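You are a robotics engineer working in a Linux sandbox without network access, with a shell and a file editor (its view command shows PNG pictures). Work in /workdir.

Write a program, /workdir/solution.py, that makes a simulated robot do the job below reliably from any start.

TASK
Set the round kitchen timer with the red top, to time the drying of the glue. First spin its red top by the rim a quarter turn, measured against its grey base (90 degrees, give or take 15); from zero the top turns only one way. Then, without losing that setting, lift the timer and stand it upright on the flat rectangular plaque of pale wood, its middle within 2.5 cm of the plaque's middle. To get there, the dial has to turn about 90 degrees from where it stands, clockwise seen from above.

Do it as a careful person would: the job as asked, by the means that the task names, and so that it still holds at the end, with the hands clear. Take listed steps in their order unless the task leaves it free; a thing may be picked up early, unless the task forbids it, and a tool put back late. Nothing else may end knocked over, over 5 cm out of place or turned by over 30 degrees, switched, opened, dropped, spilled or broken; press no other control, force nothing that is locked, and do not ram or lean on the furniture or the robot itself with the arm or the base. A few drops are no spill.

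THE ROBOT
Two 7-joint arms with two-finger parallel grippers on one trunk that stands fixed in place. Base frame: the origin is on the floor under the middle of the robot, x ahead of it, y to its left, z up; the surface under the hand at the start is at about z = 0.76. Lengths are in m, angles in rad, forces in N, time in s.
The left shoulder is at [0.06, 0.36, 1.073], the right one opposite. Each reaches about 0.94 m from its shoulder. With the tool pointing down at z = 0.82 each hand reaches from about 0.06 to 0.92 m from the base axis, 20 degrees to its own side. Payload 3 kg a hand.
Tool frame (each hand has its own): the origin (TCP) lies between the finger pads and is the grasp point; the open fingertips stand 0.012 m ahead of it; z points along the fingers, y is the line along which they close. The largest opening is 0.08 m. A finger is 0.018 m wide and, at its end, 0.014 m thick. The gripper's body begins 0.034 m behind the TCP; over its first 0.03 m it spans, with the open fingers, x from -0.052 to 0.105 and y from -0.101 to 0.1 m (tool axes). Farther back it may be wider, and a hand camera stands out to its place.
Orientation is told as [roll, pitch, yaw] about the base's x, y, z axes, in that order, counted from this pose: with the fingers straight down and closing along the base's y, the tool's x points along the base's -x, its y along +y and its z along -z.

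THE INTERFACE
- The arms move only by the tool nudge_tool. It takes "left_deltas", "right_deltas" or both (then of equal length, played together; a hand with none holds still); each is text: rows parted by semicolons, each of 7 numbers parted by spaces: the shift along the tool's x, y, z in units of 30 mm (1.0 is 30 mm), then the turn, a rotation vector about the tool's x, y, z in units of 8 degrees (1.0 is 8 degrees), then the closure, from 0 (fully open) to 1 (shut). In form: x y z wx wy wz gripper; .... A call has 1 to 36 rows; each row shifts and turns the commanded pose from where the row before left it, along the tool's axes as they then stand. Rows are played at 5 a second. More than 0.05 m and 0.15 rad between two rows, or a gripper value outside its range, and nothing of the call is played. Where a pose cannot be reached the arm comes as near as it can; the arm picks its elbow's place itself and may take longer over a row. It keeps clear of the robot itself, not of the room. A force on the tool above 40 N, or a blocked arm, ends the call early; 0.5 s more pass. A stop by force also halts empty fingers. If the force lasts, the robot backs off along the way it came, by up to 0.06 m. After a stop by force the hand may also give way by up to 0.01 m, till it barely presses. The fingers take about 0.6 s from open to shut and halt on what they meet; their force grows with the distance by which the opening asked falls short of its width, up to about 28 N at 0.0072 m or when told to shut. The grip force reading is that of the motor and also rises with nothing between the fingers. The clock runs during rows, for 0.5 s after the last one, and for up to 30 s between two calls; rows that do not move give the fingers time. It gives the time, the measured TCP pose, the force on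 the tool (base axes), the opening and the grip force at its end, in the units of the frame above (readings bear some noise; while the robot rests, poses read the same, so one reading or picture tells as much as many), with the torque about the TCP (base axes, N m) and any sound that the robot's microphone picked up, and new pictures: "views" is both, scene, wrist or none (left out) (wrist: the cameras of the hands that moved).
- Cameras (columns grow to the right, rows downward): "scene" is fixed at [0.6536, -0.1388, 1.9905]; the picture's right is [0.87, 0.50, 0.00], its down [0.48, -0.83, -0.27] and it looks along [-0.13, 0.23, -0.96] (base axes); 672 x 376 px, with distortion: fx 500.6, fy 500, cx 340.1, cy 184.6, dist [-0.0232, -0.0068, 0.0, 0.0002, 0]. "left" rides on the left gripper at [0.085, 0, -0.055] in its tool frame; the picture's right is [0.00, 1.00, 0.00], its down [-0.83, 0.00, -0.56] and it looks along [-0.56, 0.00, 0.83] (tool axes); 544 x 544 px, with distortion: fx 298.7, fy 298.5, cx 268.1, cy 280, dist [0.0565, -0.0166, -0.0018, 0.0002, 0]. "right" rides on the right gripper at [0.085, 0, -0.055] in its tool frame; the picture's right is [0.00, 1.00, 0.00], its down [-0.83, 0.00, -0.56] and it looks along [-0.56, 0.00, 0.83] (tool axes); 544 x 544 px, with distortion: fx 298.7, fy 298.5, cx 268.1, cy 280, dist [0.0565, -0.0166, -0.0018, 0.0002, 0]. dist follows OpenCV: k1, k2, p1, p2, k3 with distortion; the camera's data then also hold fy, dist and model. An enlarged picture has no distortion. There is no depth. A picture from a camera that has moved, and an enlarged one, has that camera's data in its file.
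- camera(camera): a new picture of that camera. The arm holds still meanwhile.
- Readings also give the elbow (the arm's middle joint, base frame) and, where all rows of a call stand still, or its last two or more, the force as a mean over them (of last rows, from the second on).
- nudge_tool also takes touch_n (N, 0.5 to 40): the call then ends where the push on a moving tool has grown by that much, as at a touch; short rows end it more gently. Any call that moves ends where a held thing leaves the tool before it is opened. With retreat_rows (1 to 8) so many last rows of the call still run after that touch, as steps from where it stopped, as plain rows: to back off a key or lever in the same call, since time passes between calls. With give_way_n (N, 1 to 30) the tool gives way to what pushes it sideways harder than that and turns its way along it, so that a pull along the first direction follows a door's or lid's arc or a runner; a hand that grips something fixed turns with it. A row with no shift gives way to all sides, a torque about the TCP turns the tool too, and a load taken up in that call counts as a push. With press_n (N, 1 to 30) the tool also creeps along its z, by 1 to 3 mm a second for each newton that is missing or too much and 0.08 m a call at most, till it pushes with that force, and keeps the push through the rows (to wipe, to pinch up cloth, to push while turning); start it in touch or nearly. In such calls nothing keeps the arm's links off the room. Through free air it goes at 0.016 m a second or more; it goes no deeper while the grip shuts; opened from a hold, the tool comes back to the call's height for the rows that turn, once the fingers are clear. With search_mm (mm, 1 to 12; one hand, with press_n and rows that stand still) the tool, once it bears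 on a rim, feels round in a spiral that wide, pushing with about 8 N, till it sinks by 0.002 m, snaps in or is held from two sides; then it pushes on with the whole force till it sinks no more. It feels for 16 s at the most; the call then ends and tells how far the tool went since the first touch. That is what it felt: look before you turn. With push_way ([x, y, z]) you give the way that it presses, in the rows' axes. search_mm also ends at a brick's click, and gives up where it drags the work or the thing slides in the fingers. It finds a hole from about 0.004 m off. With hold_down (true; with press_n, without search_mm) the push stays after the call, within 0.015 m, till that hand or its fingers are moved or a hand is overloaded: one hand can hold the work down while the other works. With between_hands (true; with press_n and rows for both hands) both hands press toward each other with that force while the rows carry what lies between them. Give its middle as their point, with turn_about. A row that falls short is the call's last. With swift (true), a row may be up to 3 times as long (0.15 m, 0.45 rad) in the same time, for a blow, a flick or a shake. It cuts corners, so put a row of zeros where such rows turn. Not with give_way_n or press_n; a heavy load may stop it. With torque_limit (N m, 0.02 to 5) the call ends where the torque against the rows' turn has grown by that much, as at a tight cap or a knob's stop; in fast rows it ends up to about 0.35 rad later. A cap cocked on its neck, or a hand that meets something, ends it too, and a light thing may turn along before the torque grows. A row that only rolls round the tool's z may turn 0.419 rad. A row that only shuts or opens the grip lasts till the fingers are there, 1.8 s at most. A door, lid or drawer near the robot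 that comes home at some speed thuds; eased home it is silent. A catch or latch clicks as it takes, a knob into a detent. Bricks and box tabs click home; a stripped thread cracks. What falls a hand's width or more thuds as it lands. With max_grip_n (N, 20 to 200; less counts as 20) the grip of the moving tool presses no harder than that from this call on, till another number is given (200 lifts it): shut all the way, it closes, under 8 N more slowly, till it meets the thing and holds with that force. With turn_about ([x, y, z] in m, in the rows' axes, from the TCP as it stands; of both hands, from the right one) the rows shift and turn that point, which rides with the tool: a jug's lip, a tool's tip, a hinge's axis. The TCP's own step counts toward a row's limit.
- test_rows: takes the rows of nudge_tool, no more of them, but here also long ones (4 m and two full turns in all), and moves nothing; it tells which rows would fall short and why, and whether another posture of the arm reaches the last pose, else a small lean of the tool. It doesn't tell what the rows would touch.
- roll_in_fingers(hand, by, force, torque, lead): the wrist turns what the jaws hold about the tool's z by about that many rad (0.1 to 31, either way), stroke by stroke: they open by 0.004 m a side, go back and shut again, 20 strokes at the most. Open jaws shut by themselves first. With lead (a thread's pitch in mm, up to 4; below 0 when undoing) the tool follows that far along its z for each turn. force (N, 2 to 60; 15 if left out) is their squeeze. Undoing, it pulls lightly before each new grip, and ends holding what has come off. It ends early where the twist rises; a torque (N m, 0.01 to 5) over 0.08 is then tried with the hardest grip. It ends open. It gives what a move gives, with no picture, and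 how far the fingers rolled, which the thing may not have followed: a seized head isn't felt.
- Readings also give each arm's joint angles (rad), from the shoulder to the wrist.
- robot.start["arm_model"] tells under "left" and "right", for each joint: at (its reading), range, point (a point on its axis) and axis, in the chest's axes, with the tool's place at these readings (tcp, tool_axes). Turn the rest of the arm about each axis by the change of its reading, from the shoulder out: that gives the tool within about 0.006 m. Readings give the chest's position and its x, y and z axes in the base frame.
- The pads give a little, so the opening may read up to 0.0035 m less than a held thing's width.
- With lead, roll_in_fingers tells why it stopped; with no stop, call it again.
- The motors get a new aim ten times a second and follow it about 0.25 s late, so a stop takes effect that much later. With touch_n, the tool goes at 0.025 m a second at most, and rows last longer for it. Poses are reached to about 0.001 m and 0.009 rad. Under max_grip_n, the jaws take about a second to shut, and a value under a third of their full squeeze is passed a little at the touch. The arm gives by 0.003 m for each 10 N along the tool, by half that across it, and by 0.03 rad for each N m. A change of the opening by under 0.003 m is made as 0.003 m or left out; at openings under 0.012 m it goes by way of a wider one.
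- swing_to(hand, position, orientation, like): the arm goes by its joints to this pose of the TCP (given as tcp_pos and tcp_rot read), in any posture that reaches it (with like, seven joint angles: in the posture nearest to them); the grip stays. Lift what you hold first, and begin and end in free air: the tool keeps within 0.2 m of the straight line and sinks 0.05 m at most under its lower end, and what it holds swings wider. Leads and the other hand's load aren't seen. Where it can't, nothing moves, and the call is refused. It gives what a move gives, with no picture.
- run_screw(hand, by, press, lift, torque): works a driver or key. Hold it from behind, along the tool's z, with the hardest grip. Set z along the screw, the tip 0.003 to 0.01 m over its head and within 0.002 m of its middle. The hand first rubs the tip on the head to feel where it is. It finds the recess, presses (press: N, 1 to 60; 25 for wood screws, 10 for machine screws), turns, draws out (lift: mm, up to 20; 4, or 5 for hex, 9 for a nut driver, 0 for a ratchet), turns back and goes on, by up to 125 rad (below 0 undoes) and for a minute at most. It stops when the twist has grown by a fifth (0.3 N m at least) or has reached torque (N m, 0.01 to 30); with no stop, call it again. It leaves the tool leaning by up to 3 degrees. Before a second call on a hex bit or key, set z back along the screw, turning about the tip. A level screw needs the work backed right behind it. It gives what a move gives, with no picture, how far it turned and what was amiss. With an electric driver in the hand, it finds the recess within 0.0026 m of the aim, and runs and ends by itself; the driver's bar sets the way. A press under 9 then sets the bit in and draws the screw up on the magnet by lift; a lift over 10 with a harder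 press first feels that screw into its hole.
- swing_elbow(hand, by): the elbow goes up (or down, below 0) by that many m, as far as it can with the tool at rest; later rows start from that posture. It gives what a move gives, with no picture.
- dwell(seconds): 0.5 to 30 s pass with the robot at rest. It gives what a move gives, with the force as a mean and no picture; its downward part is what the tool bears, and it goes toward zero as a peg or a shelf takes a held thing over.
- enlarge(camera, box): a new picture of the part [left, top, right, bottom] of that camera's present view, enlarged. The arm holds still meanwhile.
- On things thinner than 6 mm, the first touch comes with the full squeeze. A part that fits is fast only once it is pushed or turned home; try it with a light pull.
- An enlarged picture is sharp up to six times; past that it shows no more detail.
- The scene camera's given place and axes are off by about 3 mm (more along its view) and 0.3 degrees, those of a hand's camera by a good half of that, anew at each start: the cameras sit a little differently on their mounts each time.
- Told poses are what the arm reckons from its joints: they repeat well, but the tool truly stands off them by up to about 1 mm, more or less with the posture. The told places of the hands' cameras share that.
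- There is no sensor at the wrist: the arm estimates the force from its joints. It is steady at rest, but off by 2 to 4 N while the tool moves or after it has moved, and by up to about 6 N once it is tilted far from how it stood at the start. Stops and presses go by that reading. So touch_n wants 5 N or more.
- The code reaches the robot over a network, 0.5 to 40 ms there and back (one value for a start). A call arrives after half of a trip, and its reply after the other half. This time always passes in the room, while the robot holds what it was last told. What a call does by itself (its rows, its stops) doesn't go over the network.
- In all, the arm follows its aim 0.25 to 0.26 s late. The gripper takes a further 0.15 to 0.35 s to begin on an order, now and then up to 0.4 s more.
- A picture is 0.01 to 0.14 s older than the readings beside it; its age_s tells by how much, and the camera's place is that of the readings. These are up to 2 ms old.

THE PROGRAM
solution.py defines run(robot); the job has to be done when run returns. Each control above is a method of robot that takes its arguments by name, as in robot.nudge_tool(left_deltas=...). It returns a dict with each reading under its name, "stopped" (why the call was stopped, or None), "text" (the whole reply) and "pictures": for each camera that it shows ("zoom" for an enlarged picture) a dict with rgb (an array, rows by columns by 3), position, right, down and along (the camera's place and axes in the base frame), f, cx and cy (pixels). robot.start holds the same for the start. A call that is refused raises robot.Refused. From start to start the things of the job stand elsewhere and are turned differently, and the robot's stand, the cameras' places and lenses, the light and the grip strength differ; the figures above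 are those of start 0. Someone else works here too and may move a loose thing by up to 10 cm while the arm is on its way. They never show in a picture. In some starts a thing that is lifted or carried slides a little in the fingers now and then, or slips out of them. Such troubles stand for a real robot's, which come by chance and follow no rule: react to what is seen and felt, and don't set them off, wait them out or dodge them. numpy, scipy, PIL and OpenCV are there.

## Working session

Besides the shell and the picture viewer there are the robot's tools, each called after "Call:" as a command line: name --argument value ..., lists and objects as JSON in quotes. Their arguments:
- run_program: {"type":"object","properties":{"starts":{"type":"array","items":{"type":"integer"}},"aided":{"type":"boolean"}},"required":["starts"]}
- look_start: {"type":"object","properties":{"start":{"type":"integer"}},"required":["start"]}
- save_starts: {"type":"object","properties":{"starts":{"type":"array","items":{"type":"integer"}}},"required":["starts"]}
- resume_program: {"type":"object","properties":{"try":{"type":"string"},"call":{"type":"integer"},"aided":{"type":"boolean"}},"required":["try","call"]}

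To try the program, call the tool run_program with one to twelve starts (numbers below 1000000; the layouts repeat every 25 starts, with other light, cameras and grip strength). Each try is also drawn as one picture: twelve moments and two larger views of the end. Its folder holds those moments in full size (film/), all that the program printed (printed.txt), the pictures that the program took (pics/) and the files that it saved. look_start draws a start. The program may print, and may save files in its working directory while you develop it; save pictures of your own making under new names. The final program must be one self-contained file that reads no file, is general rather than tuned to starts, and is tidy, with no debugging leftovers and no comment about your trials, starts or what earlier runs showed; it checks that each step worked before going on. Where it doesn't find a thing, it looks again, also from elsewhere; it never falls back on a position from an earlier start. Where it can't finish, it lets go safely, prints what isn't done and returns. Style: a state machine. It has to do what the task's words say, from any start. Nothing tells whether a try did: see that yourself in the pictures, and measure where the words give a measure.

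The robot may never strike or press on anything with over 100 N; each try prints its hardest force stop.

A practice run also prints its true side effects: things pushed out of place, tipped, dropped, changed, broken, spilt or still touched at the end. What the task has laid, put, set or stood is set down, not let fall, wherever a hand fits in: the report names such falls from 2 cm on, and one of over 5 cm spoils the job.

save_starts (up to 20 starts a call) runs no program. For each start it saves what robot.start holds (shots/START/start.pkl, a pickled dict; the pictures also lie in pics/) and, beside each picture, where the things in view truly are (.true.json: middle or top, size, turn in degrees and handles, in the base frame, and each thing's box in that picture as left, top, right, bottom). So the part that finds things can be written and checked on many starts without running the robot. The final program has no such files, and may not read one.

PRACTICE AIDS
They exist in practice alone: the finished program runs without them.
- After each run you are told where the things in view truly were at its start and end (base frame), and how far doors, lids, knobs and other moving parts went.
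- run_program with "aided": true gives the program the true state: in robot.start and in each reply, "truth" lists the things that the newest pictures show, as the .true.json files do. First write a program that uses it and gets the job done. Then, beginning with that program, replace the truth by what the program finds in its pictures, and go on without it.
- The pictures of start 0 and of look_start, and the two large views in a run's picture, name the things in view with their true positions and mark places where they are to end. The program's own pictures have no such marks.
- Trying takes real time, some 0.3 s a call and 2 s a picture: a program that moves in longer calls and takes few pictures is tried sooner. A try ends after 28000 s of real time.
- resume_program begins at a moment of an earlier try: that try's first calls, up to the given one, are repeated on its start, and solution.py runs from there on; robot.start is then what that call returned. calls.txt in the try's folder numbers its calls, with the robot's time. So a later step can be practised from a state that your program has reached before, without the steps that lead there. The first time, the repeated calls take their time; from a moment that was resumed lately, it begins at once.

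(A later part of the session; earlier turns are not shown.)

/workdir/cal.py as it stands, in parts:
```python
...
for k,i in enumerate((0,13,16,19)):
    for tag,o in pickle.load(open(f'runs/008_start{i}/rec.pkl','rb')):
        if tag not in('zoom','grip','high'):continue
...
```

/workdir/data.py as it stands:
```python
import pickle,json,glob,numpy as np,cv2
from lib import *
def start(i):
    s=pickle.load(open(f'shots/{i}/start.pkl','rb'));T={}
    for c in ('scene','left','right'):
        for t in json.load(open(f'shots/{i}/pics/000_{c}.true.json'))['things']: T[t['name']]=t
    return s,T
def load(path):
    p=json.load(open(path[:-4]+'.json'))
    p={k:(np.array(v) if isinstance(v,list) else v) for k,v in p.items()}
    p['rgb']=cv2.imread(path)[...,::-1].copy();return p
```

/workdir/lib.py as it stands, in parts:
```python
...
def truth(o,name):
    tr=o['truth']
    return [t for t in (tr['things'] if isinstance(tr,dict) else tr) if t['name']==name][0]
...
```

View /workdir/pics/a.png

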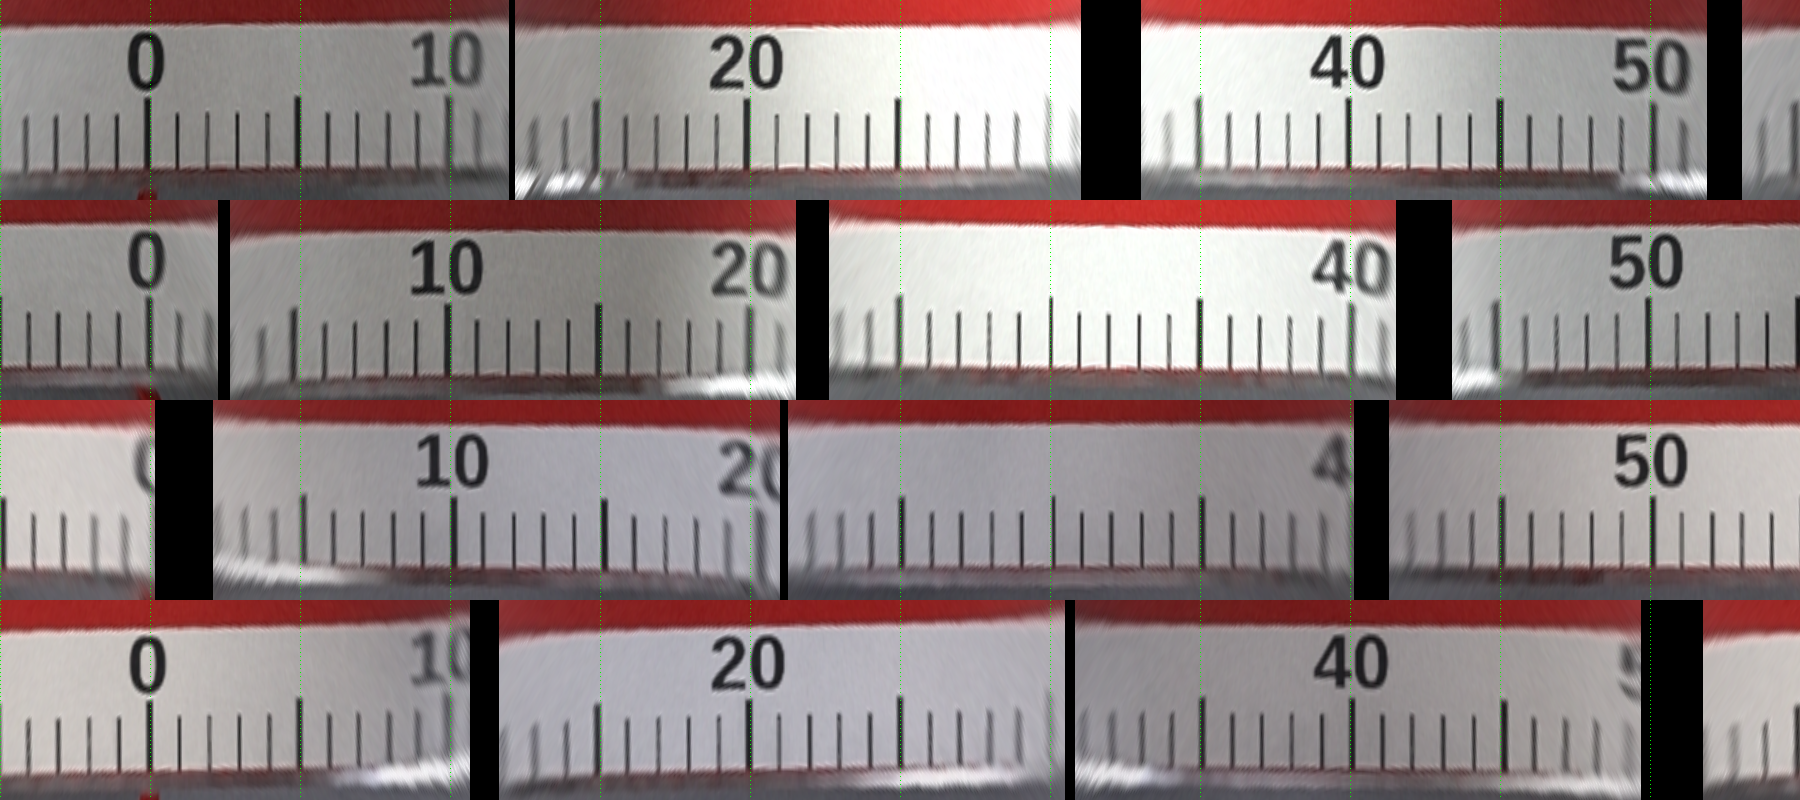

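```bash
cd /workdir; mkdir -p src; cat > src/a_vision.py <<'E'
"""Set the kitchen timer by a quarter turn, then stand it on the wooden plaque.

One hand grips the red top by its rim and turns it while it presses the timer onto the table,
so that the base stays behind. The hand camera then reads the scale against the index mark on
the base, and further strokes make up what is missing. The timer is carried low, gripped across
top and base together, and set down by touch. `Job` is the state machine that does this.
"""
from collections import Counter
from dataclasses import dataclass, field
from enum import Enum, auto

import cv2
import numpy as np
from scipy.optimize import least_squares
from scipy.spatial.transform import Rotation

UP = np.array([0.0, 0.0, 1.0])
TABLE_Z = 0.76

# The timer; heights count from its foot.
RADIUS = 0.0312
CAP_PROFILE = ((RADIUS, 0.0505), (0.0285, 0.0574), (0.0200, 0.0615))  # (radius, height)
BODY_PROFILE = ((RADIUS, 0.0),) + CAP_PROFILE
CAP_HEIGHT = 0.056
SCALE_HEIGHTS = (0.0362, 0.0505)
MARK_HEIGHTS = (0.025, 0.031)

PLAQUE_SIZE = (0.12, 0.07)
PLAQUE_THICKNESS = 0.009


# ---------------------------------------------------------------------------- geometry

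def wrap(angle):
    """The same angle between -pi and pi."""
    return (angle + np.pi) % (2 * np.pi) - np.pi


def heading(angle):
    """The level unit vector at this azimuth."""
    return np.array([np.cos(angle), np.sin(angle), 0.0])


def azimuth(vector):
    return float(np.arctan2(vector[1], vector[0]))


def apart(a, b):
    """The level distance between two points."""
    return float(np.hypot(a[0] - b[0], a[1] - b[1]))


def at_height(point, z):
    return np.array([point[0], point[1], z])


def leaning(lean):
    """The rotation matrix for a lean, which is a rotation vector about the base's x and y."""
    return Rotation.from_rotvec([lean[0], lean[1], 0.0]).as_matrix()


def rings(profile, count=72):
    """Points on the circles of a turned profile."""
    angles = np.linspace(0, 2 * np.pi, count, endpoint=False)
    return np.vstack([np.column_stack([r * np.cos(angles), r * np.sin(angles), np.full(count, z)])
                      for r, z in profile])


CAP_POINTS = rings(CAP_PROFILE)
BODY_POINTS = rings(BODY_PROFILE)


@dataclass
class Timer:
    """Where the timer is: the middle of its foot, and how it leans."""
    foot: np.ndarray
    lean: np.ndarray = field(default_factory=lambda: np.zeros(2))

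    @property
    def tilt(self):
        return float(np.linalg.norm(self.lean))

    def place(self, points):
        """Points of the timer in the base frame."""
        return self.foot + np.asarray(points) @ leaning(self.lean).T

    def on_axis(self, height):
        return self.place(UP * height)


@dataclass
class Plaque:
    """The middle of the plaque's top, the azimuth of its length, and how well it was seen."""
    middle: np.ndarray
    turn: float
    quality: float


class View:
    """A picture with its camera, which `shift` moves from its told place."""

    def __init__(self, picture, shift=0.0):
        self.rgb = np.asarray(picture["rgb"])
        self.position = np.asarray(picture["position"], float) + shift
        self.axes = np.array([picture[name] for name in ("right", "down", "along")], float)
        self.focal = np.array([picture["f"], picture.get("fy", picture["f"])], float)
        self.centre = np.array([picture["cx"], picture["cy"]], float)
        self.dist = np.asarray(picture.get("dist", np.zeros(5)), float)
        self.size = np.array(self.rgb.shape[1::-1])
        self.open = np.ones(self.rgb.shape[:2], np.float32)  # 0 where something is in the way

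    def project(self, points):
        """The pixels of points; those far out of view come to lie outside the picture."""
        local = (np.asarray(points) - self.position) @ self.axes.T
        x, y = (np.clip(local[..., i] / np.maximum(local[..., 2], 1e-4), -1.4, 1.4) for i in (0, 1))
        k1, k2, p1, p2, k3 = self.dist
        r2 = x * x + y * y
        radial = 1 + r2 * (k1 + r2 * (k2 + r2 * k3))
        bent = np.stack([x * radial + 2 * p1 * x * y + p2 * (r2 + 2 * x * x),
                         y * radial + 2 * p2 * x * y + p1 * (r2 + 2 * y * y)], -1)
        return bent * self.focal + self.centre

    def point_at(self, pixel, z):
        """Where a pixel's ray meets the level z, or None."""
        bent = ((np.asarray(pixel, float) - self.centre) / self.focal).reshape(1, 1, 2)
        ray = np.append(cv2.undistortPoints(bent, np.eye(3), self.dist), 1.0) @ self.axes
        if ray[2] > -0.1 or z > self.position[2]:
            return None
        return self.position + ray * (z - self.position[2]) / ray[2]

    def pixels_per_metre(self, point):
        return self.focal[0] / max((point - self.position) @ self.axes[2], 0.02)

    def sample(self, image, grid):
        """The image's values at a grid of points; 0 outside the picture."""
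        pixels = self.project(grid).astype(np.float32)
        return cv2.remap(image, pixels[..., 0], pixels[..., 1], cv2.INTER_LINEAR)

    def hide(self, points, margin=4):
        """Take what lies behind the hull of these points as unseen."""
        hull = cv2.convexHull(self.project(points).round().astype(np.int32))
        cv2.fillConvexPoly(self.open, hull, 0.0)
        cv2.polylines(self.open, [hull], True, 0.0, 2 * margin)

    def log_colour(self, blur=0.8):
        return np.log(cv2.GaussianBlur(self.rgb.astype(np.float32), (0, 0), blur) + 6)


# ---------------------------------------------------------------------------- seeing the timer

def redness(view):
    """High on red; about zero on grey and on wood, in any light."""
    red, green, blue = cv2.split(view.log_colour())
    return red - green - np.abs(green - blue)


def red_outlines(view):
    """The convex outlines of the compact red patches, without thin stripes that hang on them."""
    count, labels, stats, _ = cv2.connectedComponentsWithStats((redness(view) > 0.35).astype(np.uint8))
    for label in range(1, count):
        area = stats[label, cv2.CC_STAT_AREA]
        if area < 40:
            continue
        width = max(3, int(0.07 * np.sqrt(area)) | 1)
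        disc = cv2.getStructuringElement(cv2.MORPH_ELLIPSE, (width, width))
        patch = cv2.morphologyEx((labels == label).astype(np.uint8), cv2.MORPH_OPEN, disc)
        contours, _ = cv2.findContours(patch, cv2.RETR_EXTERNAL, cv2.CHAIN_APPROX_NONE)
        if contours:
            yield cv2.convexHull(max(contours, key=cv2.contourArea))[:, 0].astype(np.float32)


def spot_timer(view, table_z):
    """The red patch most like the timer's top, as (likeness, timer, outline), or None."""
    best = None
    for outline in red_outlines(view):
        cap = view.point_at((outline.min(0) + outline.max(0)) / 2, table_z + CAP_HEIGHT)
        if cap is None or len(outline) < 5:
            continue
        timer = Timer(at_height(cap, table_z))
        model = cv2.convexHull(view.project(timer.place(CAP_POINTS)).astype(np.float32))
        shared = cv2.intersectConvexConvex(outline, model)[0]
        likeness = shared / (cv2.contourArea(outline) + cv2.contourArea(model) - shared)
        if likeness > 0.3 and (best is None or likeness > best[0]):
            best = (likeness, timer, outline)
    return best


def fit_cap(view, outline, guess, may_lean=False, near_side=False):
    """Fit the red top's shape to its outline; gives the timer and the typical misfit in m.

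    With `near_side` only the edge toward the hand camera counts, as between the fingers the far
    edge is out of view or mirrors the hand.
    """
    angles = np.linspace(np.pi, 2 * np.pi, 40) if near_side else np.linspace(0, 2 * np.pi, 72, endpoint=False)
    ways = np.column_stack([np.cos(angles), np.sin(angles)])
    tips = outline[(outline @ ways.T).argmax(0)]
    whole = np.all((tips > 2) & (tips < view.size - 3), axis=1)
    if whole.mean() < 0.6:
        return guess, np.inf
    ways, extent = ways[whole], (tips * ways).sum(1)[whole] + 0.3
    cap = guess.on_axis(CAP_HEIGHT)
    per_mm = view.pixels_per_metre(cap) / 1000

    def posed(x):
        lean = guess.lean + x[3:] / 30 if may_lean else guess.lean
        return Timer(cap + x[:3] / 1000 - leaning(lean) @ UP * CAP_HEIGHT, lean)

    def misfit(x):
        return ((view.project(posed(x).place(CAP_POINTS)) @ ways.T).max(0) - extent) / per_mm

    x = np.zeros(5 if may_lean else 3)
    for loss in ("soft_l1", "cauchy"):
        x = least_squares(misfit, x, loss=loss, f_scale=0.3, max_nfev=40).x
    return posed(x), float(np.percentile(np.abs(misfit(x)), 70)) / 1000


def measure_timer(view, guess):
    """The timer in a close view of its whole top, or None."""
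    outline = max(red_outlines(view), key=cv2.contourArea, default=None)
    if outline is None:
        return None
    timer, misfit = fit_cap(view, outline, Timer(guess.foot))
    tilted, tilted_misfit = fit_cap(view, outline, timer, may_lean=True)
    if tilted.tilt > np.radians(4) and tilted_misfit < 0.5 * misfit:
        timer, misfit = tilted, tilted_misfit
    return timer if misfit < 0.0008 else None


def measure_between_fingers(view, guess):
    """The timer where it is at or between the fingers, or None."""
    outline = max(red_outlines(view), key=cv2.contourArea, default=None)
    if outline is None:
        return None
    timer, misfit = fit_cap(view, outline, guess, near_side=True)
    return timer if misfit < 0.0015 else None


# ---------------------------------------------------------------------------- reading the dial

AZIMUTH_STEP = np.radians(0.5)
HEIGHT_STEP = 0.00025


def arc(x, y, rx, ry, start, end):
    return [(x + rx * np.cos(a), y + ry * np.sin(a)) for a in np.radians(np.linspace(start, end, 16))]


# Strokes of the numerals in a box from -1 to 1 each way. The scale has no number at 30 minutes.
NUMERALS = {
    "0": arc(0, 0, 1, 1, 0, 180) + arc(0, 0, 1, 1, 180, 360),
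    "1": [(-0.9, 0.6), (0.1, 1), (0.1, -1), (-1.1, -1), (1.1, -1)],
    "2": arc(0, 0.5, 0.95, 0.5, 170, -35) + [(-1, -0.8), (-1, -1), (1.2, -1)],
    "4": [(0.6, -1.1), (0.6, 1), (-1.2, -0.5), (1.3, -0.5)],
    "5": [(1, 1), (-0.75, 1), (-0.85, 0.05)] + arc(0, -0.35, 1.05, 0.65, 135, -155),
}
NUMBERED_MINUTES = (0, 10, 20, 40, 50)


def draw_scale():
    """The scale's ink, unrolled counterclockwise from zero, with its top row first."""
    fine = 8
    columns = round(2 * np.pi / AZIMUTH_STEP)
    rows = round((SCALE_HEIGHTS[1] - SCALE_HEIGHTS[0]) / HEIGHT_STEP)
    ink = np.zeros((rows * fine, columns * fine), np.uint8)

    def stroke(minute, points, width):
        along, height = np.array(points).T
        for lap in (0, 2 * np.pi):
            column = (np.radians(6 * minute) + lap + along / RADIUS) / AZIMUTH_STEP + 0.5
            pixels = np.column_stack([column, (SCALE_HEIGHTS[1] - height) / HEIGHT_STEP]) * fine
            cv2.polylines(ink, [pixels.round().astype(np.int32)], False, 255, round(width / HEIGHT_STEP * fine))

    for minute in range(60):
        top, width = (0.0414, 0.0004) if minute % 5 else (0.0430, 0.0006)
        stroke(minute, [(0, SCALE_HEIGHTS[0]), (0, top)], width)
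    for minute in NUMBERED_MINUTES:
        number = str(minute)
        for place, numeral in enumerate(number):
            middle = (place - (len(number) - 1) / 2) * 0.0042
            stroke(minute, [(middle + 0.0013 * x, 0.0468 + 0.0023 * y) for x, y in NUMERALS[numeral]], 0.0009)
    return cv2.resize(ink, (columns, rows), interpolation=cv2.INTER_AREA).astype(np.float32) / 255


SCALE_INK = draw_scale()


def unroll(view, image, timer, angles, heights):
    """The image on the timer's side, with a row for each height and a column for each azimuth."""
    angle, height = np.meshgrid(angles, heights)
    return view.sample(image, timer.place(np.stack([RADIUS * np.cos(angle), RADIUS * np.sin(angle), height], -1)))


def facing_angles(view, timer):
    """The azimuths on the timer's side that are turned toward the camera."""
    facing = azimuth(leaning(timer.lean).T @ (view.position - timer.foot))
    return facing + np.arange(-104, 105) * AZIMUTH_STEP


def find_zero(view, timer):
    """The azimuth of the scale's zero, or None where the scale can't be read."""
    slack = 4
    angles = facing_angles(view, timer)
    heights = SCALE_HEIGHTS[1] - (np.arange(slack, len(SCALE_INK) - slack) + 0.5) * HEIGHT_STEP
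    band = unroll(view, view.rgb[..., 0].astype(np.float32), timer, angles, heights)
    paper = cv2.blur(cv2.morphologyEx(band, cv2.MORPH_CLOSE, np.ones((1, 15))), (9, 1)) + 1
    ink = cv2.GaussianBlur(1 - band / paper, (0, 0), 1.2)
    scale = cv2.GaussianBlur(np.hstack([SCALE_INK, SCALE_INK[:, :len(angles) - 1]]), (0, 0), 1.4)
    match = cv2.matchTemplate(scale, ink, cv2.TM_CCOEFF_NORMED).max(0)
    best = int(match.argmax())
    rivals = np.abs(wrap((np.arange(len(match)) - best) * AZIMUTH_STEP)) > np.radians(9)
    if match[best] < 0.55 or match[best] - match[rivals].max() < 0.015:
        return None
    return wrap(angles[0] - best * AZIMUTH_STEP)


def find_mark(view, timer):
    """The azimuth of the red index mark on the base, or None where it is not in view."""
    angles = facing_angles(view, timer)
    strip = unroll(view, redness(view), timer, angles, np.linspace(*MARK_HEIGHTS, 12))
    level = np.median(strip, axis=0)
    level = np.convolve(level - np.median(level), np.ones(5) / 5, "same")
    red = np.flatnonzero(level > level.max() / 2)
    if level.max() < 0.25 or red[0] < 3 or red[-1] > len(angles) - 4:
        return None
    if (red[-1] - red[0]) * AZIMUTH_STEP > np.radians(10):
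        return None
    return wrap(angles[red].mean())


# ---------------------------------------------------------------------------- seeing the plaque

class WoodMap:
    """A view laid flat on the level of the plaque's top, which tells wood from the grey table."""
    RIM = 0.014  # the width of the strip round the plaque that is to be free of wood

    def __init__(self, view, middle, half_sizes, step):
        self.step = step
        xs, ys = (middle[i] + np.arange(-half_sizes[i], half_sizes[i], step) for i in (0, 1))
        x, y = np.meshgrid(xs, ys, indexing="ij")
        self.grid = np.stack([x, y, np.full_like(x, middle[2])], -1)
        blur = np.clip(0.5 * step * view.pixels_per_metre(middle), 0.8, 2.5)
        self.colour = view.sample(view.log_colour(blur), self.grid)
        self.seen = view.sample(view.open, self.grid) > 0.99
        red, green, blue = cv2.split(self.colour)
        yellow = (red + green) / 2 - blue
        grey = np.percentile(yellow[self.seen], 25) if self.seen.any() else 0.0
        self.wood = (np.clip((yellow - grey - 0.10) / 0.12, 0, 1) * self.seen).astype(np.float32)

    def shapes(self, offsets, turn):
        """For offsets from a plaque's middle: which lie on it, and which in the strip round it."""
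        beyond = np.maximum(np.abs(offsets @ heading(turn)) - PLAQUE_SIZE[0] / 2,
                            np.abs(offsets @ heading(turn + np.pi / 2)) - PLAQUE_SIZE[1] / 2)
        return beyond < 0, (beyond > 0.002) & (beyond < 0.002 + self.RIM)

    def scores(self, turn):
        """For a plaque at each grid point: the wood it explains, less what speaks against it."""
        half = int(0.095 / self.step)
        x, y = np.mgrid[-half:half + 1, -half:half + 1] * self.step
        inside, rim = self.shapes(np.stack([x, y, 0 * x], -1), turn)
        inside, rim = (np.float32(shape / shape.sum()) for shape in (inside, rim))
        wood = cv2.filter2D(self.wood, -1, 2 * inside - rim, borderType=cv2.BORDER_CONSTANT)
        return wood - cv2.filter2D(np.float32(self.seen), -1, inside, borderType=cv2.BORDER_CONSTANT)

    def judge(self, middle, turn):
        """How well a plaque there agrees with what is seen of it, from 0 to 1."""
        inside, rim = (shape & self.seen for shape in self.shapes(self.grid - middle, turn))
        if inside.sum() * self.step ** 2 < 0.15 * np.prod(PLAQUE_SIZE) or rim.sum() < 0.3 * inside.sum():
            return 0.0
        table = rim & (self.wood < 0.5)
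        if not table.any():
            return 0.0
        red, green, blue = np.median(self.colour[inside], 0) - np.median(self.colour[table], 0)
        if not (green > 0.1 and 0.12 < green - blue < 0.36 and red - green < 0.18):  # pale wood, not cork
            return 0.0
        return float(self.wood[inside].mean() - self.wood[rim].mean())

    def plaques(self, count=1, near=None):
        """The likeliest plaques, best first; of equally good ones that nearest to `near`."""
        turns = np.radians(np.arange(0, 180, 5))
        scores = np.array([self.scores(turn) for turn in turns])
        if near is not None:
            scores -= 0.2 * np.linalg.norm(self.grid - near, axis=-1)
        score, turn = scores.max(0), turns[scores.argmax(0)]
        found = []
        for _ in range(count):
            best = np.unravel_index(score.argmax(), score.shape)
            middle = self.grid[best]
            found.append(Plaque(middle, turn[best], self.judge(middle, turn[best])))
            score[np.linalg.norm(self.grid - middle, axis=-1) < 0.07] = -np.inf
        return sorted(found, key=lambda plaque: -plaque.quality)


def spot_plaques(view, table_z):
    """Whatever may be the plaque, anywhere that the hands reach."""
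    middle = np.array([0.55, 0.0, table_z + PLAQUE_THICKNESS])
    return [p for p in WoodMap(view, middle, (0.4, 0.7), 0.004).plaques(6) if p.quality > 0.55]


def measure_plaque(view, near):
    """The plaque in a close view of where it was last seen, or None."""
    plaque = WoodMap(view, near, (0.2, 0.2), 0.002).plaques(3, near)[0]
    return plaque if plaque.quality > 0.65 else None
E
cat > tv.py <<'E'
import time,sys
from data import start,pickle,truth
exec(open('src/a_vision.py').read())
np.set_printoptions(precision=1,suppress=True,linewidth=200)
for i in range(40):
    s,T=start(i);line=f'{i:2d}'
    for c,p in s['pictures'].items():
        v=View(p);t=spot_timer(v,0.76)
        line+=f' |{c[0]} T '+('-      ' if t is None else '%.2f %3d'%(t[0],1000*apart(t[1].foot,T['kitchen timer']['centre'])))
        t0=time.time();P=spot_plaques(v,0.76)
        line+=' P '+','.join('%.2f %d'%(q.quality,1000*apart(q.middle,T['wooden plaque']['centre'])) for q in P).ljust(9)
    print(line,'%.2f'%(time.time()-t0))
E
python3 tv.py
```

```text
 0 |s T 0.90   7 P 0.64 7,0.61 686 |r T 0.49  23 P 0.68 3    |l T 0.85   8 P           0.28
 1 |s T 0.94   1 P 0.84 2    |r T -       P 0.96 3    |l T -       P 0.61 705,0.55 366 0.28
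 2 |s T 0.91   6 P 0.94 1    |r T -       P 0.95 1    |l T 0.90   0 P 0.80 418  0.27
 3 |s T 0.94   2 P 0.92 5    |r T -       P 0.93 1    |l T -       P 0.58 321  0.25
 4 |s T 0.97   5 P 0.93 7,0.58 285,0.57 615 |r T 0.59  13 P 0.93 3    |l T -       P 0.55 324  0.25
 5 |s T 0.94   3 P 0.90 8    |r T -       P 0.93 1,0.60 392 |l T 0.83   4 P           0.25
 6 |s T 0.78   8 P 0.83 4    |r T -       P 0.95 3,0.77 544 |l T 0.82   5 P 0.76 277  0.23
 7 |s T 0.94   1 P 0.91 2    |r T -       P 0.91 2,0.73 302 |l T 0.83   5 P 0.80 719,0.74 270 0.23
 8 |s T 0.94   1 P 0.89 2,0.68 470 |r T -       P 0.94 6    |l T -       P           0.25
 9 |s T 0.94   5 P 0.95 5,0.58 495 |r T -       P 0.99 9    |l T -       P 0.93 7,0.73 384 0.25
10 |s T 0.87   4 P 0.91 5    |r T -       P 0.94 5,0.64 182 |l T 0.83   5 P           0.23
11 |s T 0.97   4 P 0.95 4    |r T -       P           |l T -       P 0.58 428,0.55 727 0.23
12 |s T 0.90   0 P 0.78 2    |r T -       P           |l T -       P           0.24
13 |s T 0.91   3 P 0.86 3    |r T -       P 0.56 432  |l T 0.84   4 P           0.25
14 |s T 0.92   5 P 0.93 5    |r T -       P 0.91 3    |l T -       P 0.58 393  0.26
15 |s T 0.96   5 P 0.93 2    |r T -       P 0.97 2    |l T 0.83   4 P 0.88 7,0.81 236,0.77 525 0.28
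16 |s T 0.92   8 P 0.84 9    |r T -       P 0.89 8    |l T 0.83   7 P 0.73 708  0.25
17 |s T 0.90   4 P 0.94 3    |r T -       P 0.93 3,0.70 312 |l T 0.83   6 P 0.73 8    0.24
18 |s T 0.93   8 P 0.91 7    |r T 0.82   7 P 0.95 6    |l T 0.84   1 P 0.80 369,0.78 581 0.25
19 |s T 0.92  12 P 0.81 13   |r T -       P 0.87 1    |l T 0.82   2 P           0.25
20 |s T 0.95   5 P 0.78 4    |r T -       P 0.94 1    |l T 0.86   3 P           0.25
21 |s T 0.98   8 P 0.94 9,0.63 339 |r T 0.50  19 P 0.93 2    |l T 0.84   3 P 0.92 7    0.26
22 |s T 0.86  15 P 0.76 11   |r T -       P 0.93 163,0.93 1 |l T 0.84   5 P 0.74 397  0.26
23 |s T 0.93   3 P 0.82 1,0.61 216 |r T 0.82   5 P 0.96 4    |l T 0.74   8 P 0.72 452  0.25
24 |s T 0.92   4 P 0.93 7    |r T -       P 0.95 3    |l T -       P           0.26
25 |s T 0.91   3 P 0.70 3,0.69 688 |r T -       P 0.70 298,0.70 470,0.61 259 |l T 0.83   6 P 0.84 274  0.25
26 |s T 0.93   0 P 0.92 2    |r T -       P 0.93 3    |l T 0.85   4 P 0.98 9,0.63 612 0.25
27 |s T 0.96   1 P 0.93 2    |r T -       P 0.92 1,0.56 394 |l T 0.86   4 P           0.25
28 |s T 0.89   6 P 0.90 8    |r T 0.68  10 P 0.89 6    |l T -       P 0.58 738,0.56 325 0.26
29 |s T 0.94   4 P 0.92 5    |r T -       P 0.95 5    |l T 0.83   4 P 0.97 3    0.28
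30 |s T 0.87   4 P 0.72 8    |r T -       P 0.94 2,0.85 200,0.59 390 |l T 0.83   5 P           0.25
31 |s T 0.94   2 P 0.85 5,0.59 666 |r T -       P 0.92 1    |l T 0.84   6 P           0.25
32 |s T 0.94   2 P 0.91 3    |r T -       P 0.91 2,0.64 305 |l T 0.83   3 P 0.86 6    0.26
33 |s T 0.93   3 P 0.91 8    |r T -       P 0.95 194,0.93 2 |l T 0.89   4 P 0.58 695  0.27
34 |s T 0.90  11 P 0.70 13   |r T -       P 0.95 9    |l T 0.52  16 P 0.96 3,0.73 179,0.68 411 0.24
35 |s T 0.93   4 P 0.92 4    |r T 0.82   8 P 0.91 3    |l T 0.87   2 P 0.74 496,0.57 332 0.26
36 |s T 0.88   3 P 0.95 4    |r T -       P 0.94 4    |l T 0.83   3 P 0.73 224,0.69 489,0.56 419 0.27
37 |s T 0.85   7 P 0.81 4    |r T 0.83   4 P 0.73 469  |l T 0.61  10 P           0.26
38 |s T 0.93   0 P 0.83 4    |r T -       P 0.93 0,0.73 334 |l T 0.85   5 P           0.27
39 |s T 0.92   6 P 0.94 6    |r T -       P 0.99 5,0.57 397 |l T 0.82   4 P 0.60 750  0.25
```

```bash
cd /workdir; cat > tv2.py <<'E'
import time,sys
from data import start,pickle,truth
src=open('src/a_vision.py').read().replace("    if match[best] < 0.55","    global DBG;DBG='%.2f %.3f'%(match[best],match[best]-match[rivals].max())\n    if match[best] < 0.55")
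exec(src)
np.set_printoptions(precision=1,suppress=True,linewidth=200)
for i in (0,13,16,19):
    for tag,o in pickle.load(open(f'runs/008_start{i}/rec.pkl','rb')):
        for c,p in o['pictures'].items():
            if c=='scene' or tag in('park','hover','open','shut'):continue
            v=View(p);line=f'{i} {tag} '
            try:t=truth(o,'kitchen timer')
            except IndexError:t=None
            if t and tag!='plaque':
                foot=np.array(t['centre'])-[0,0,0.017];g=Timer(foot+[0.003,-0.003,0.002]);t0=time.time()
                m=measure_timer(v,g) if tag in('zoom','high','up','end') else measure_between_fingers(v,g)
                line+=' T '+('None' if m is None else f'{(m.foot-foot)*1000} tilt {np.degrees(m.tilt):.1f}')+' %.2fs'%(time.time()-t0)
                if m is not None and tag in('zoom','grip','up'):
                    z=find_zero(v,m);k=find_mark(v,m);a=np.radians(t['yaw']-90)
                    line+=f" rel {np.degrees(wrap(azimuth(v.position-foot)-a)):.0f} zero {None if z is None else round(np.degrees(wrap(z-a)),1)} ({DBG}) mark {None if k is None else round(np.degrees(wrap(k-a)),1)}"
                if m is not None:v.hide(m.place(BODY_POINTS))
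            if tag in('plaque','over','down','up','end'):
                pq=np.array(truth(o,'wooden plaque')['centre'][:2]+[0.769]);t0=time.time()
                q=measure_plaque(v,pq+[0.01,0.01,0])
                line+=' P '+('None' if q is None else f'{(q.middle-pq)[:2]*1000} q {q.quality:.2f}')+' %.2fs'%(time.time()-t0)
            if tag not in('carry','lift'):print(line)
E
python3 tv2.py
```

```text
0 plaque  P None 0.18s
0 high  T [-4.1  0.8  1.8] tilt 0.0 0.02s
0 zoom  T [-2.5 -2.2  2. ] tilt 0.0 0.02s rel 128 zero -0.9 (0.94 0.172) mark None
0 zoom  T [-4. -1.  2.] tilt 0.0 0.02s rel 72 zero -0.4 (0.93 0.101) mark None
0 zoom  T [-3.2  1.   2.1] tilt 0.0 0.02s rel 16 zero -0.4 (0.93 0.144) mark -0.7
0 zoom  T [-1.5  1.8  2.5] tilt 0.0 0.02s rel -42 zero -0.5 (0.94 0.165) mark 0.2
0 zoom  T [0.2 0.6 2.6] tilt 0.0 0.02s rel -105 zero -0.3 (0.95 0.091) mark None
0 zoom  T [-0.2 -1.7  2.6] tilt 0.0 0.02s rel -168 zero -0.6 (0.93 0.177) mark None
0 grip  T [-3.4  0.7  2.1] tilt 0.0 0.01s rel 26 zero -0.3 (0.93 0.143) mark -0.8
0 deep  T [-1.8  0.5  1.1] tilt 0.0 0.01s
0 over  T [-3.1  0.9  2. ] tilt 0.0 0.01s P None 0.17s
0 down  T [-3.5  0.8  1.9] tilt 0.0 0.01s P None 0.17s
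0 up  T [-3.6  1.8  1.6] tilt 0.0 0.02s rel 26 zero -0.3 (0.91 0.137) mark -0.8 P None 0.16s
0 end  T [-4.1  2.2  1.3] tilt 0.0 0.02s P None 0.17s
13 plaque  P [2. 0.] q 0.81 0.18s
13 high  T [ 2.6 -1.  -1.9] tilt 0.0 0.02s
13 zoom  T [ 0.5  1.7 -2.3] tilt 0.0 0.02s rel -161 zero -0.0 (0.94 0.175) mark None
13 zoom  T [ 2.5  0.7 -2. ] tilt 0.0 0.02s rel 143 zero 0.2 (0.95 0.178) mark None
13 zoom  T [ 3.  -1.5 -2.3] tilt 0.0 0.02s rel 85 zero 0.5 (0.97 0.094) mark None
13 zoom  T [ 1.4 -3.3 -2.3] tilt 0.0 0.02s rel 27 zero 0.6 (0.96 0.163) mark 0.3
13 zoom  T [-0.9 -2.5 -2.1] tilt 0.0 0.02s rel -36 zero 0.6 (0.95 0.168) mark 0.9
13 zoom  T [-1.5  0.1 -2.2] tilt 0.0 0.02s rel -99 zero 0.4 (0.94 0.091) mark None
13 grip  T [ 3.3 -1.2 -2.3] tilt 0.0 0.01s rel 97 zero 0.4 (0.95 0.087) mark None
13 deep  T [ 4.4 -1.8 -3.6] tilt 0.0 0.01s
13 over  T [ 4.3 -1.8 -3.2] tilt 0.0 0.01s P [ 2. -2.] q 0.85 0.17s
13 down  T [ 3.2 -0.6 -3.2] tilt 0.0 0.01s P [ 0. -2.] q 0.79 0.16s
13 up  T [ 2.8 -0.1 -2.9] tilt 0.0 0.02s rel 95 zero 0.3 (0.86 0.060) mark None P [0. 0.] q 0.82 0.17s
13 end  T [ 2.7  0.1 -4. ] tilt 0.0 0.02s P None 0.17s
16 plaque  P [ 0. -2.] q 0.88 0.17s
16 high  T [ 1.5  0.  -4.6] tilt 0.0 0.02s
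16 zoom  T [-0.6 -0.8 -4.4] tilt 0.0 0.02s rel 69 zero -0.1 (0.93 0.087) mark None
16 zoom  T [ 1.3 -0.4 -4.8] tilt 0.0 0.02s rel 126 zero 0.4 (0.96 0.077) mark None
16 zoom  T [ 2.   0.8 -4.7] tilt 0.0 0.02s rel -176 zero 0.4 (0.93 0.187) mark None
16 zoom  T [ 1.1  2.1 -4.6] tilt 0.0 0.02s rel -118 zero 0.3 (0.95 0.038) mark None
16 zoom  T [-0.8  2.1 -4.5] tilt 0.0 0.02s rel -55 zero 0.1 (0.96 0.062) mark None
16 zoom  T [-1.3  0.3 -4.7] tilt 0.0 0.02s rel 7 zero 0.2 (0.92 0.149) mark 0.2
16 grip  T [ 1.7  0.5 -4.9] tilt 0.0 0.01s rel 173 zero 0.4 (0.91 0.135) mark None
16 deep  T [ 2.6  1.2 -5.5] tilt 0.0 0.02s
16 over  T [ 1.8  0.8 -4.4] tilt 0.0 0.01s P [0. 0.] q 0.87 0.17s
16 down  T [ 1.8  0.4 -4.9] tilt 0.0 0.02s P [0. 0.] q 0.82 0.18s
16 up  T [ 2.5  0.4 -6.5] tilt 0.0 0.02s rel 173 zero 0.2 (0.81 0.113) mark None P [ -40. -132.] q 0.92 0.18s
16 end  T [ 1.9 -0.2 -5.8] tilt 0.0 0.02s P [ 0. -2.] q 0.88 0.17s
19 plaque  P [0. 0.] q 0.83 0.17s
19 high  T [ 6.  -2.6 -1.9] tilt 4.1 0.02s
19 zoom  T [ 0.7  2.2 -1.2] tilt 0.0 0.02s rel -63 zero -0.9 (0.93 0.073) mark None
19 zoom  T [ 1.9  1.2 -0.8] tilt 0.0 0.02s rel -121 zero -0.7 (0.94 0.045) mark None
19 zoom  T [ 1.7 -0.5 -0.6] tilt 0.0 0.02s rel -178 zero -0.3 (0.94 0.202) mark None
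19 zoom  T [ 0.2 -1.3 -0.7] tilt 0.0 0.02s rel 124 zero -0.3 (0.95 0.058) mark None
19 zoom  T [-1.3 -0.4 -1.3] tilt 0.0 0.02s rel 62 zero -0.3 (0.94 0.057) mark None
19 zoom  T [-1.   1.4 -0.9] tilt 0.0 0.02s rel -1 zero -0.7 (0.93 0.159) mark -0.4
19 grip  T [ 2.2  0.  -0.9] tilt 0.0 0.01s rel -167 zero -0.1 (0.78 0.140) mark None
19 deep  T [ 3.8 -0.3 -2.4] tilt 0.0 0.01s
19 over  T [ 2.9 -0.  -1.4] tilt 0.0 0.01s P [0. 0.] q 0.85 0.16s
19 down  T [ 2.4  0.1 -1.1] tilt 0.0 0.01s P [0. 0.] q 0.82 0.17s
19 up  T [ 1.7 -0.  -1.8] tilt 0.0 0.02s rel -169 zero -1.3 (0.69 0.051) mark None P [-96. -72.] q 0.75 0.17s
19 end  T [ 1.5 -0.4 -2.9] tilt 0.0 0.02s P None 0.16s
```

```bash
cd /workdir; cat > tv3.py <<'E'
import time,sys
from data import start,pickle,truth
exec(open('src/a_vision.py').read())
cols=[]
for i,tg in ((0,'plaque'),(0,'over'),(0,'end'),(13,'end'),(19,'end'),(19,'up')):
    for tag,o in pickle.load(open(f'runs/008_start{i}/rec.pkl','rb')):
        for c,p in o['pictures'].items():
            if c=='scene' or tag!=tg:continue
            v=View(p)
            if tag!='plaque':v.hide(Timer(np.array(truth(o,'kitchen timer')['centre'])-[0,0,0.017]).place(BODY_POINTS))
            pq=np.array(truth(o,'wooden plaque')['centre'][:2]+[0.769])
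            w=WoodMap(v,pq,(0.16,0.16),0.001)
            a=v.sample(v.rgb,w.grid);r,g,b=cv2.split(w.colour)
            y=np.clip(((r+g)/2-b+0.1)*400,0,255)*w.seen;h=np.clip((r-g+0.05)*800,0,255)*w.seen
            cols.append(np.vstack([a]+[np.dstack([x.astype(np.uint8)]*3) for x in (y,h,w.wood*255)]))
cv2.imwrite('pics/a.png',np.hstack(cols)[...,::-1])
E
python3 tv3.py
```

```text
(no output)
```

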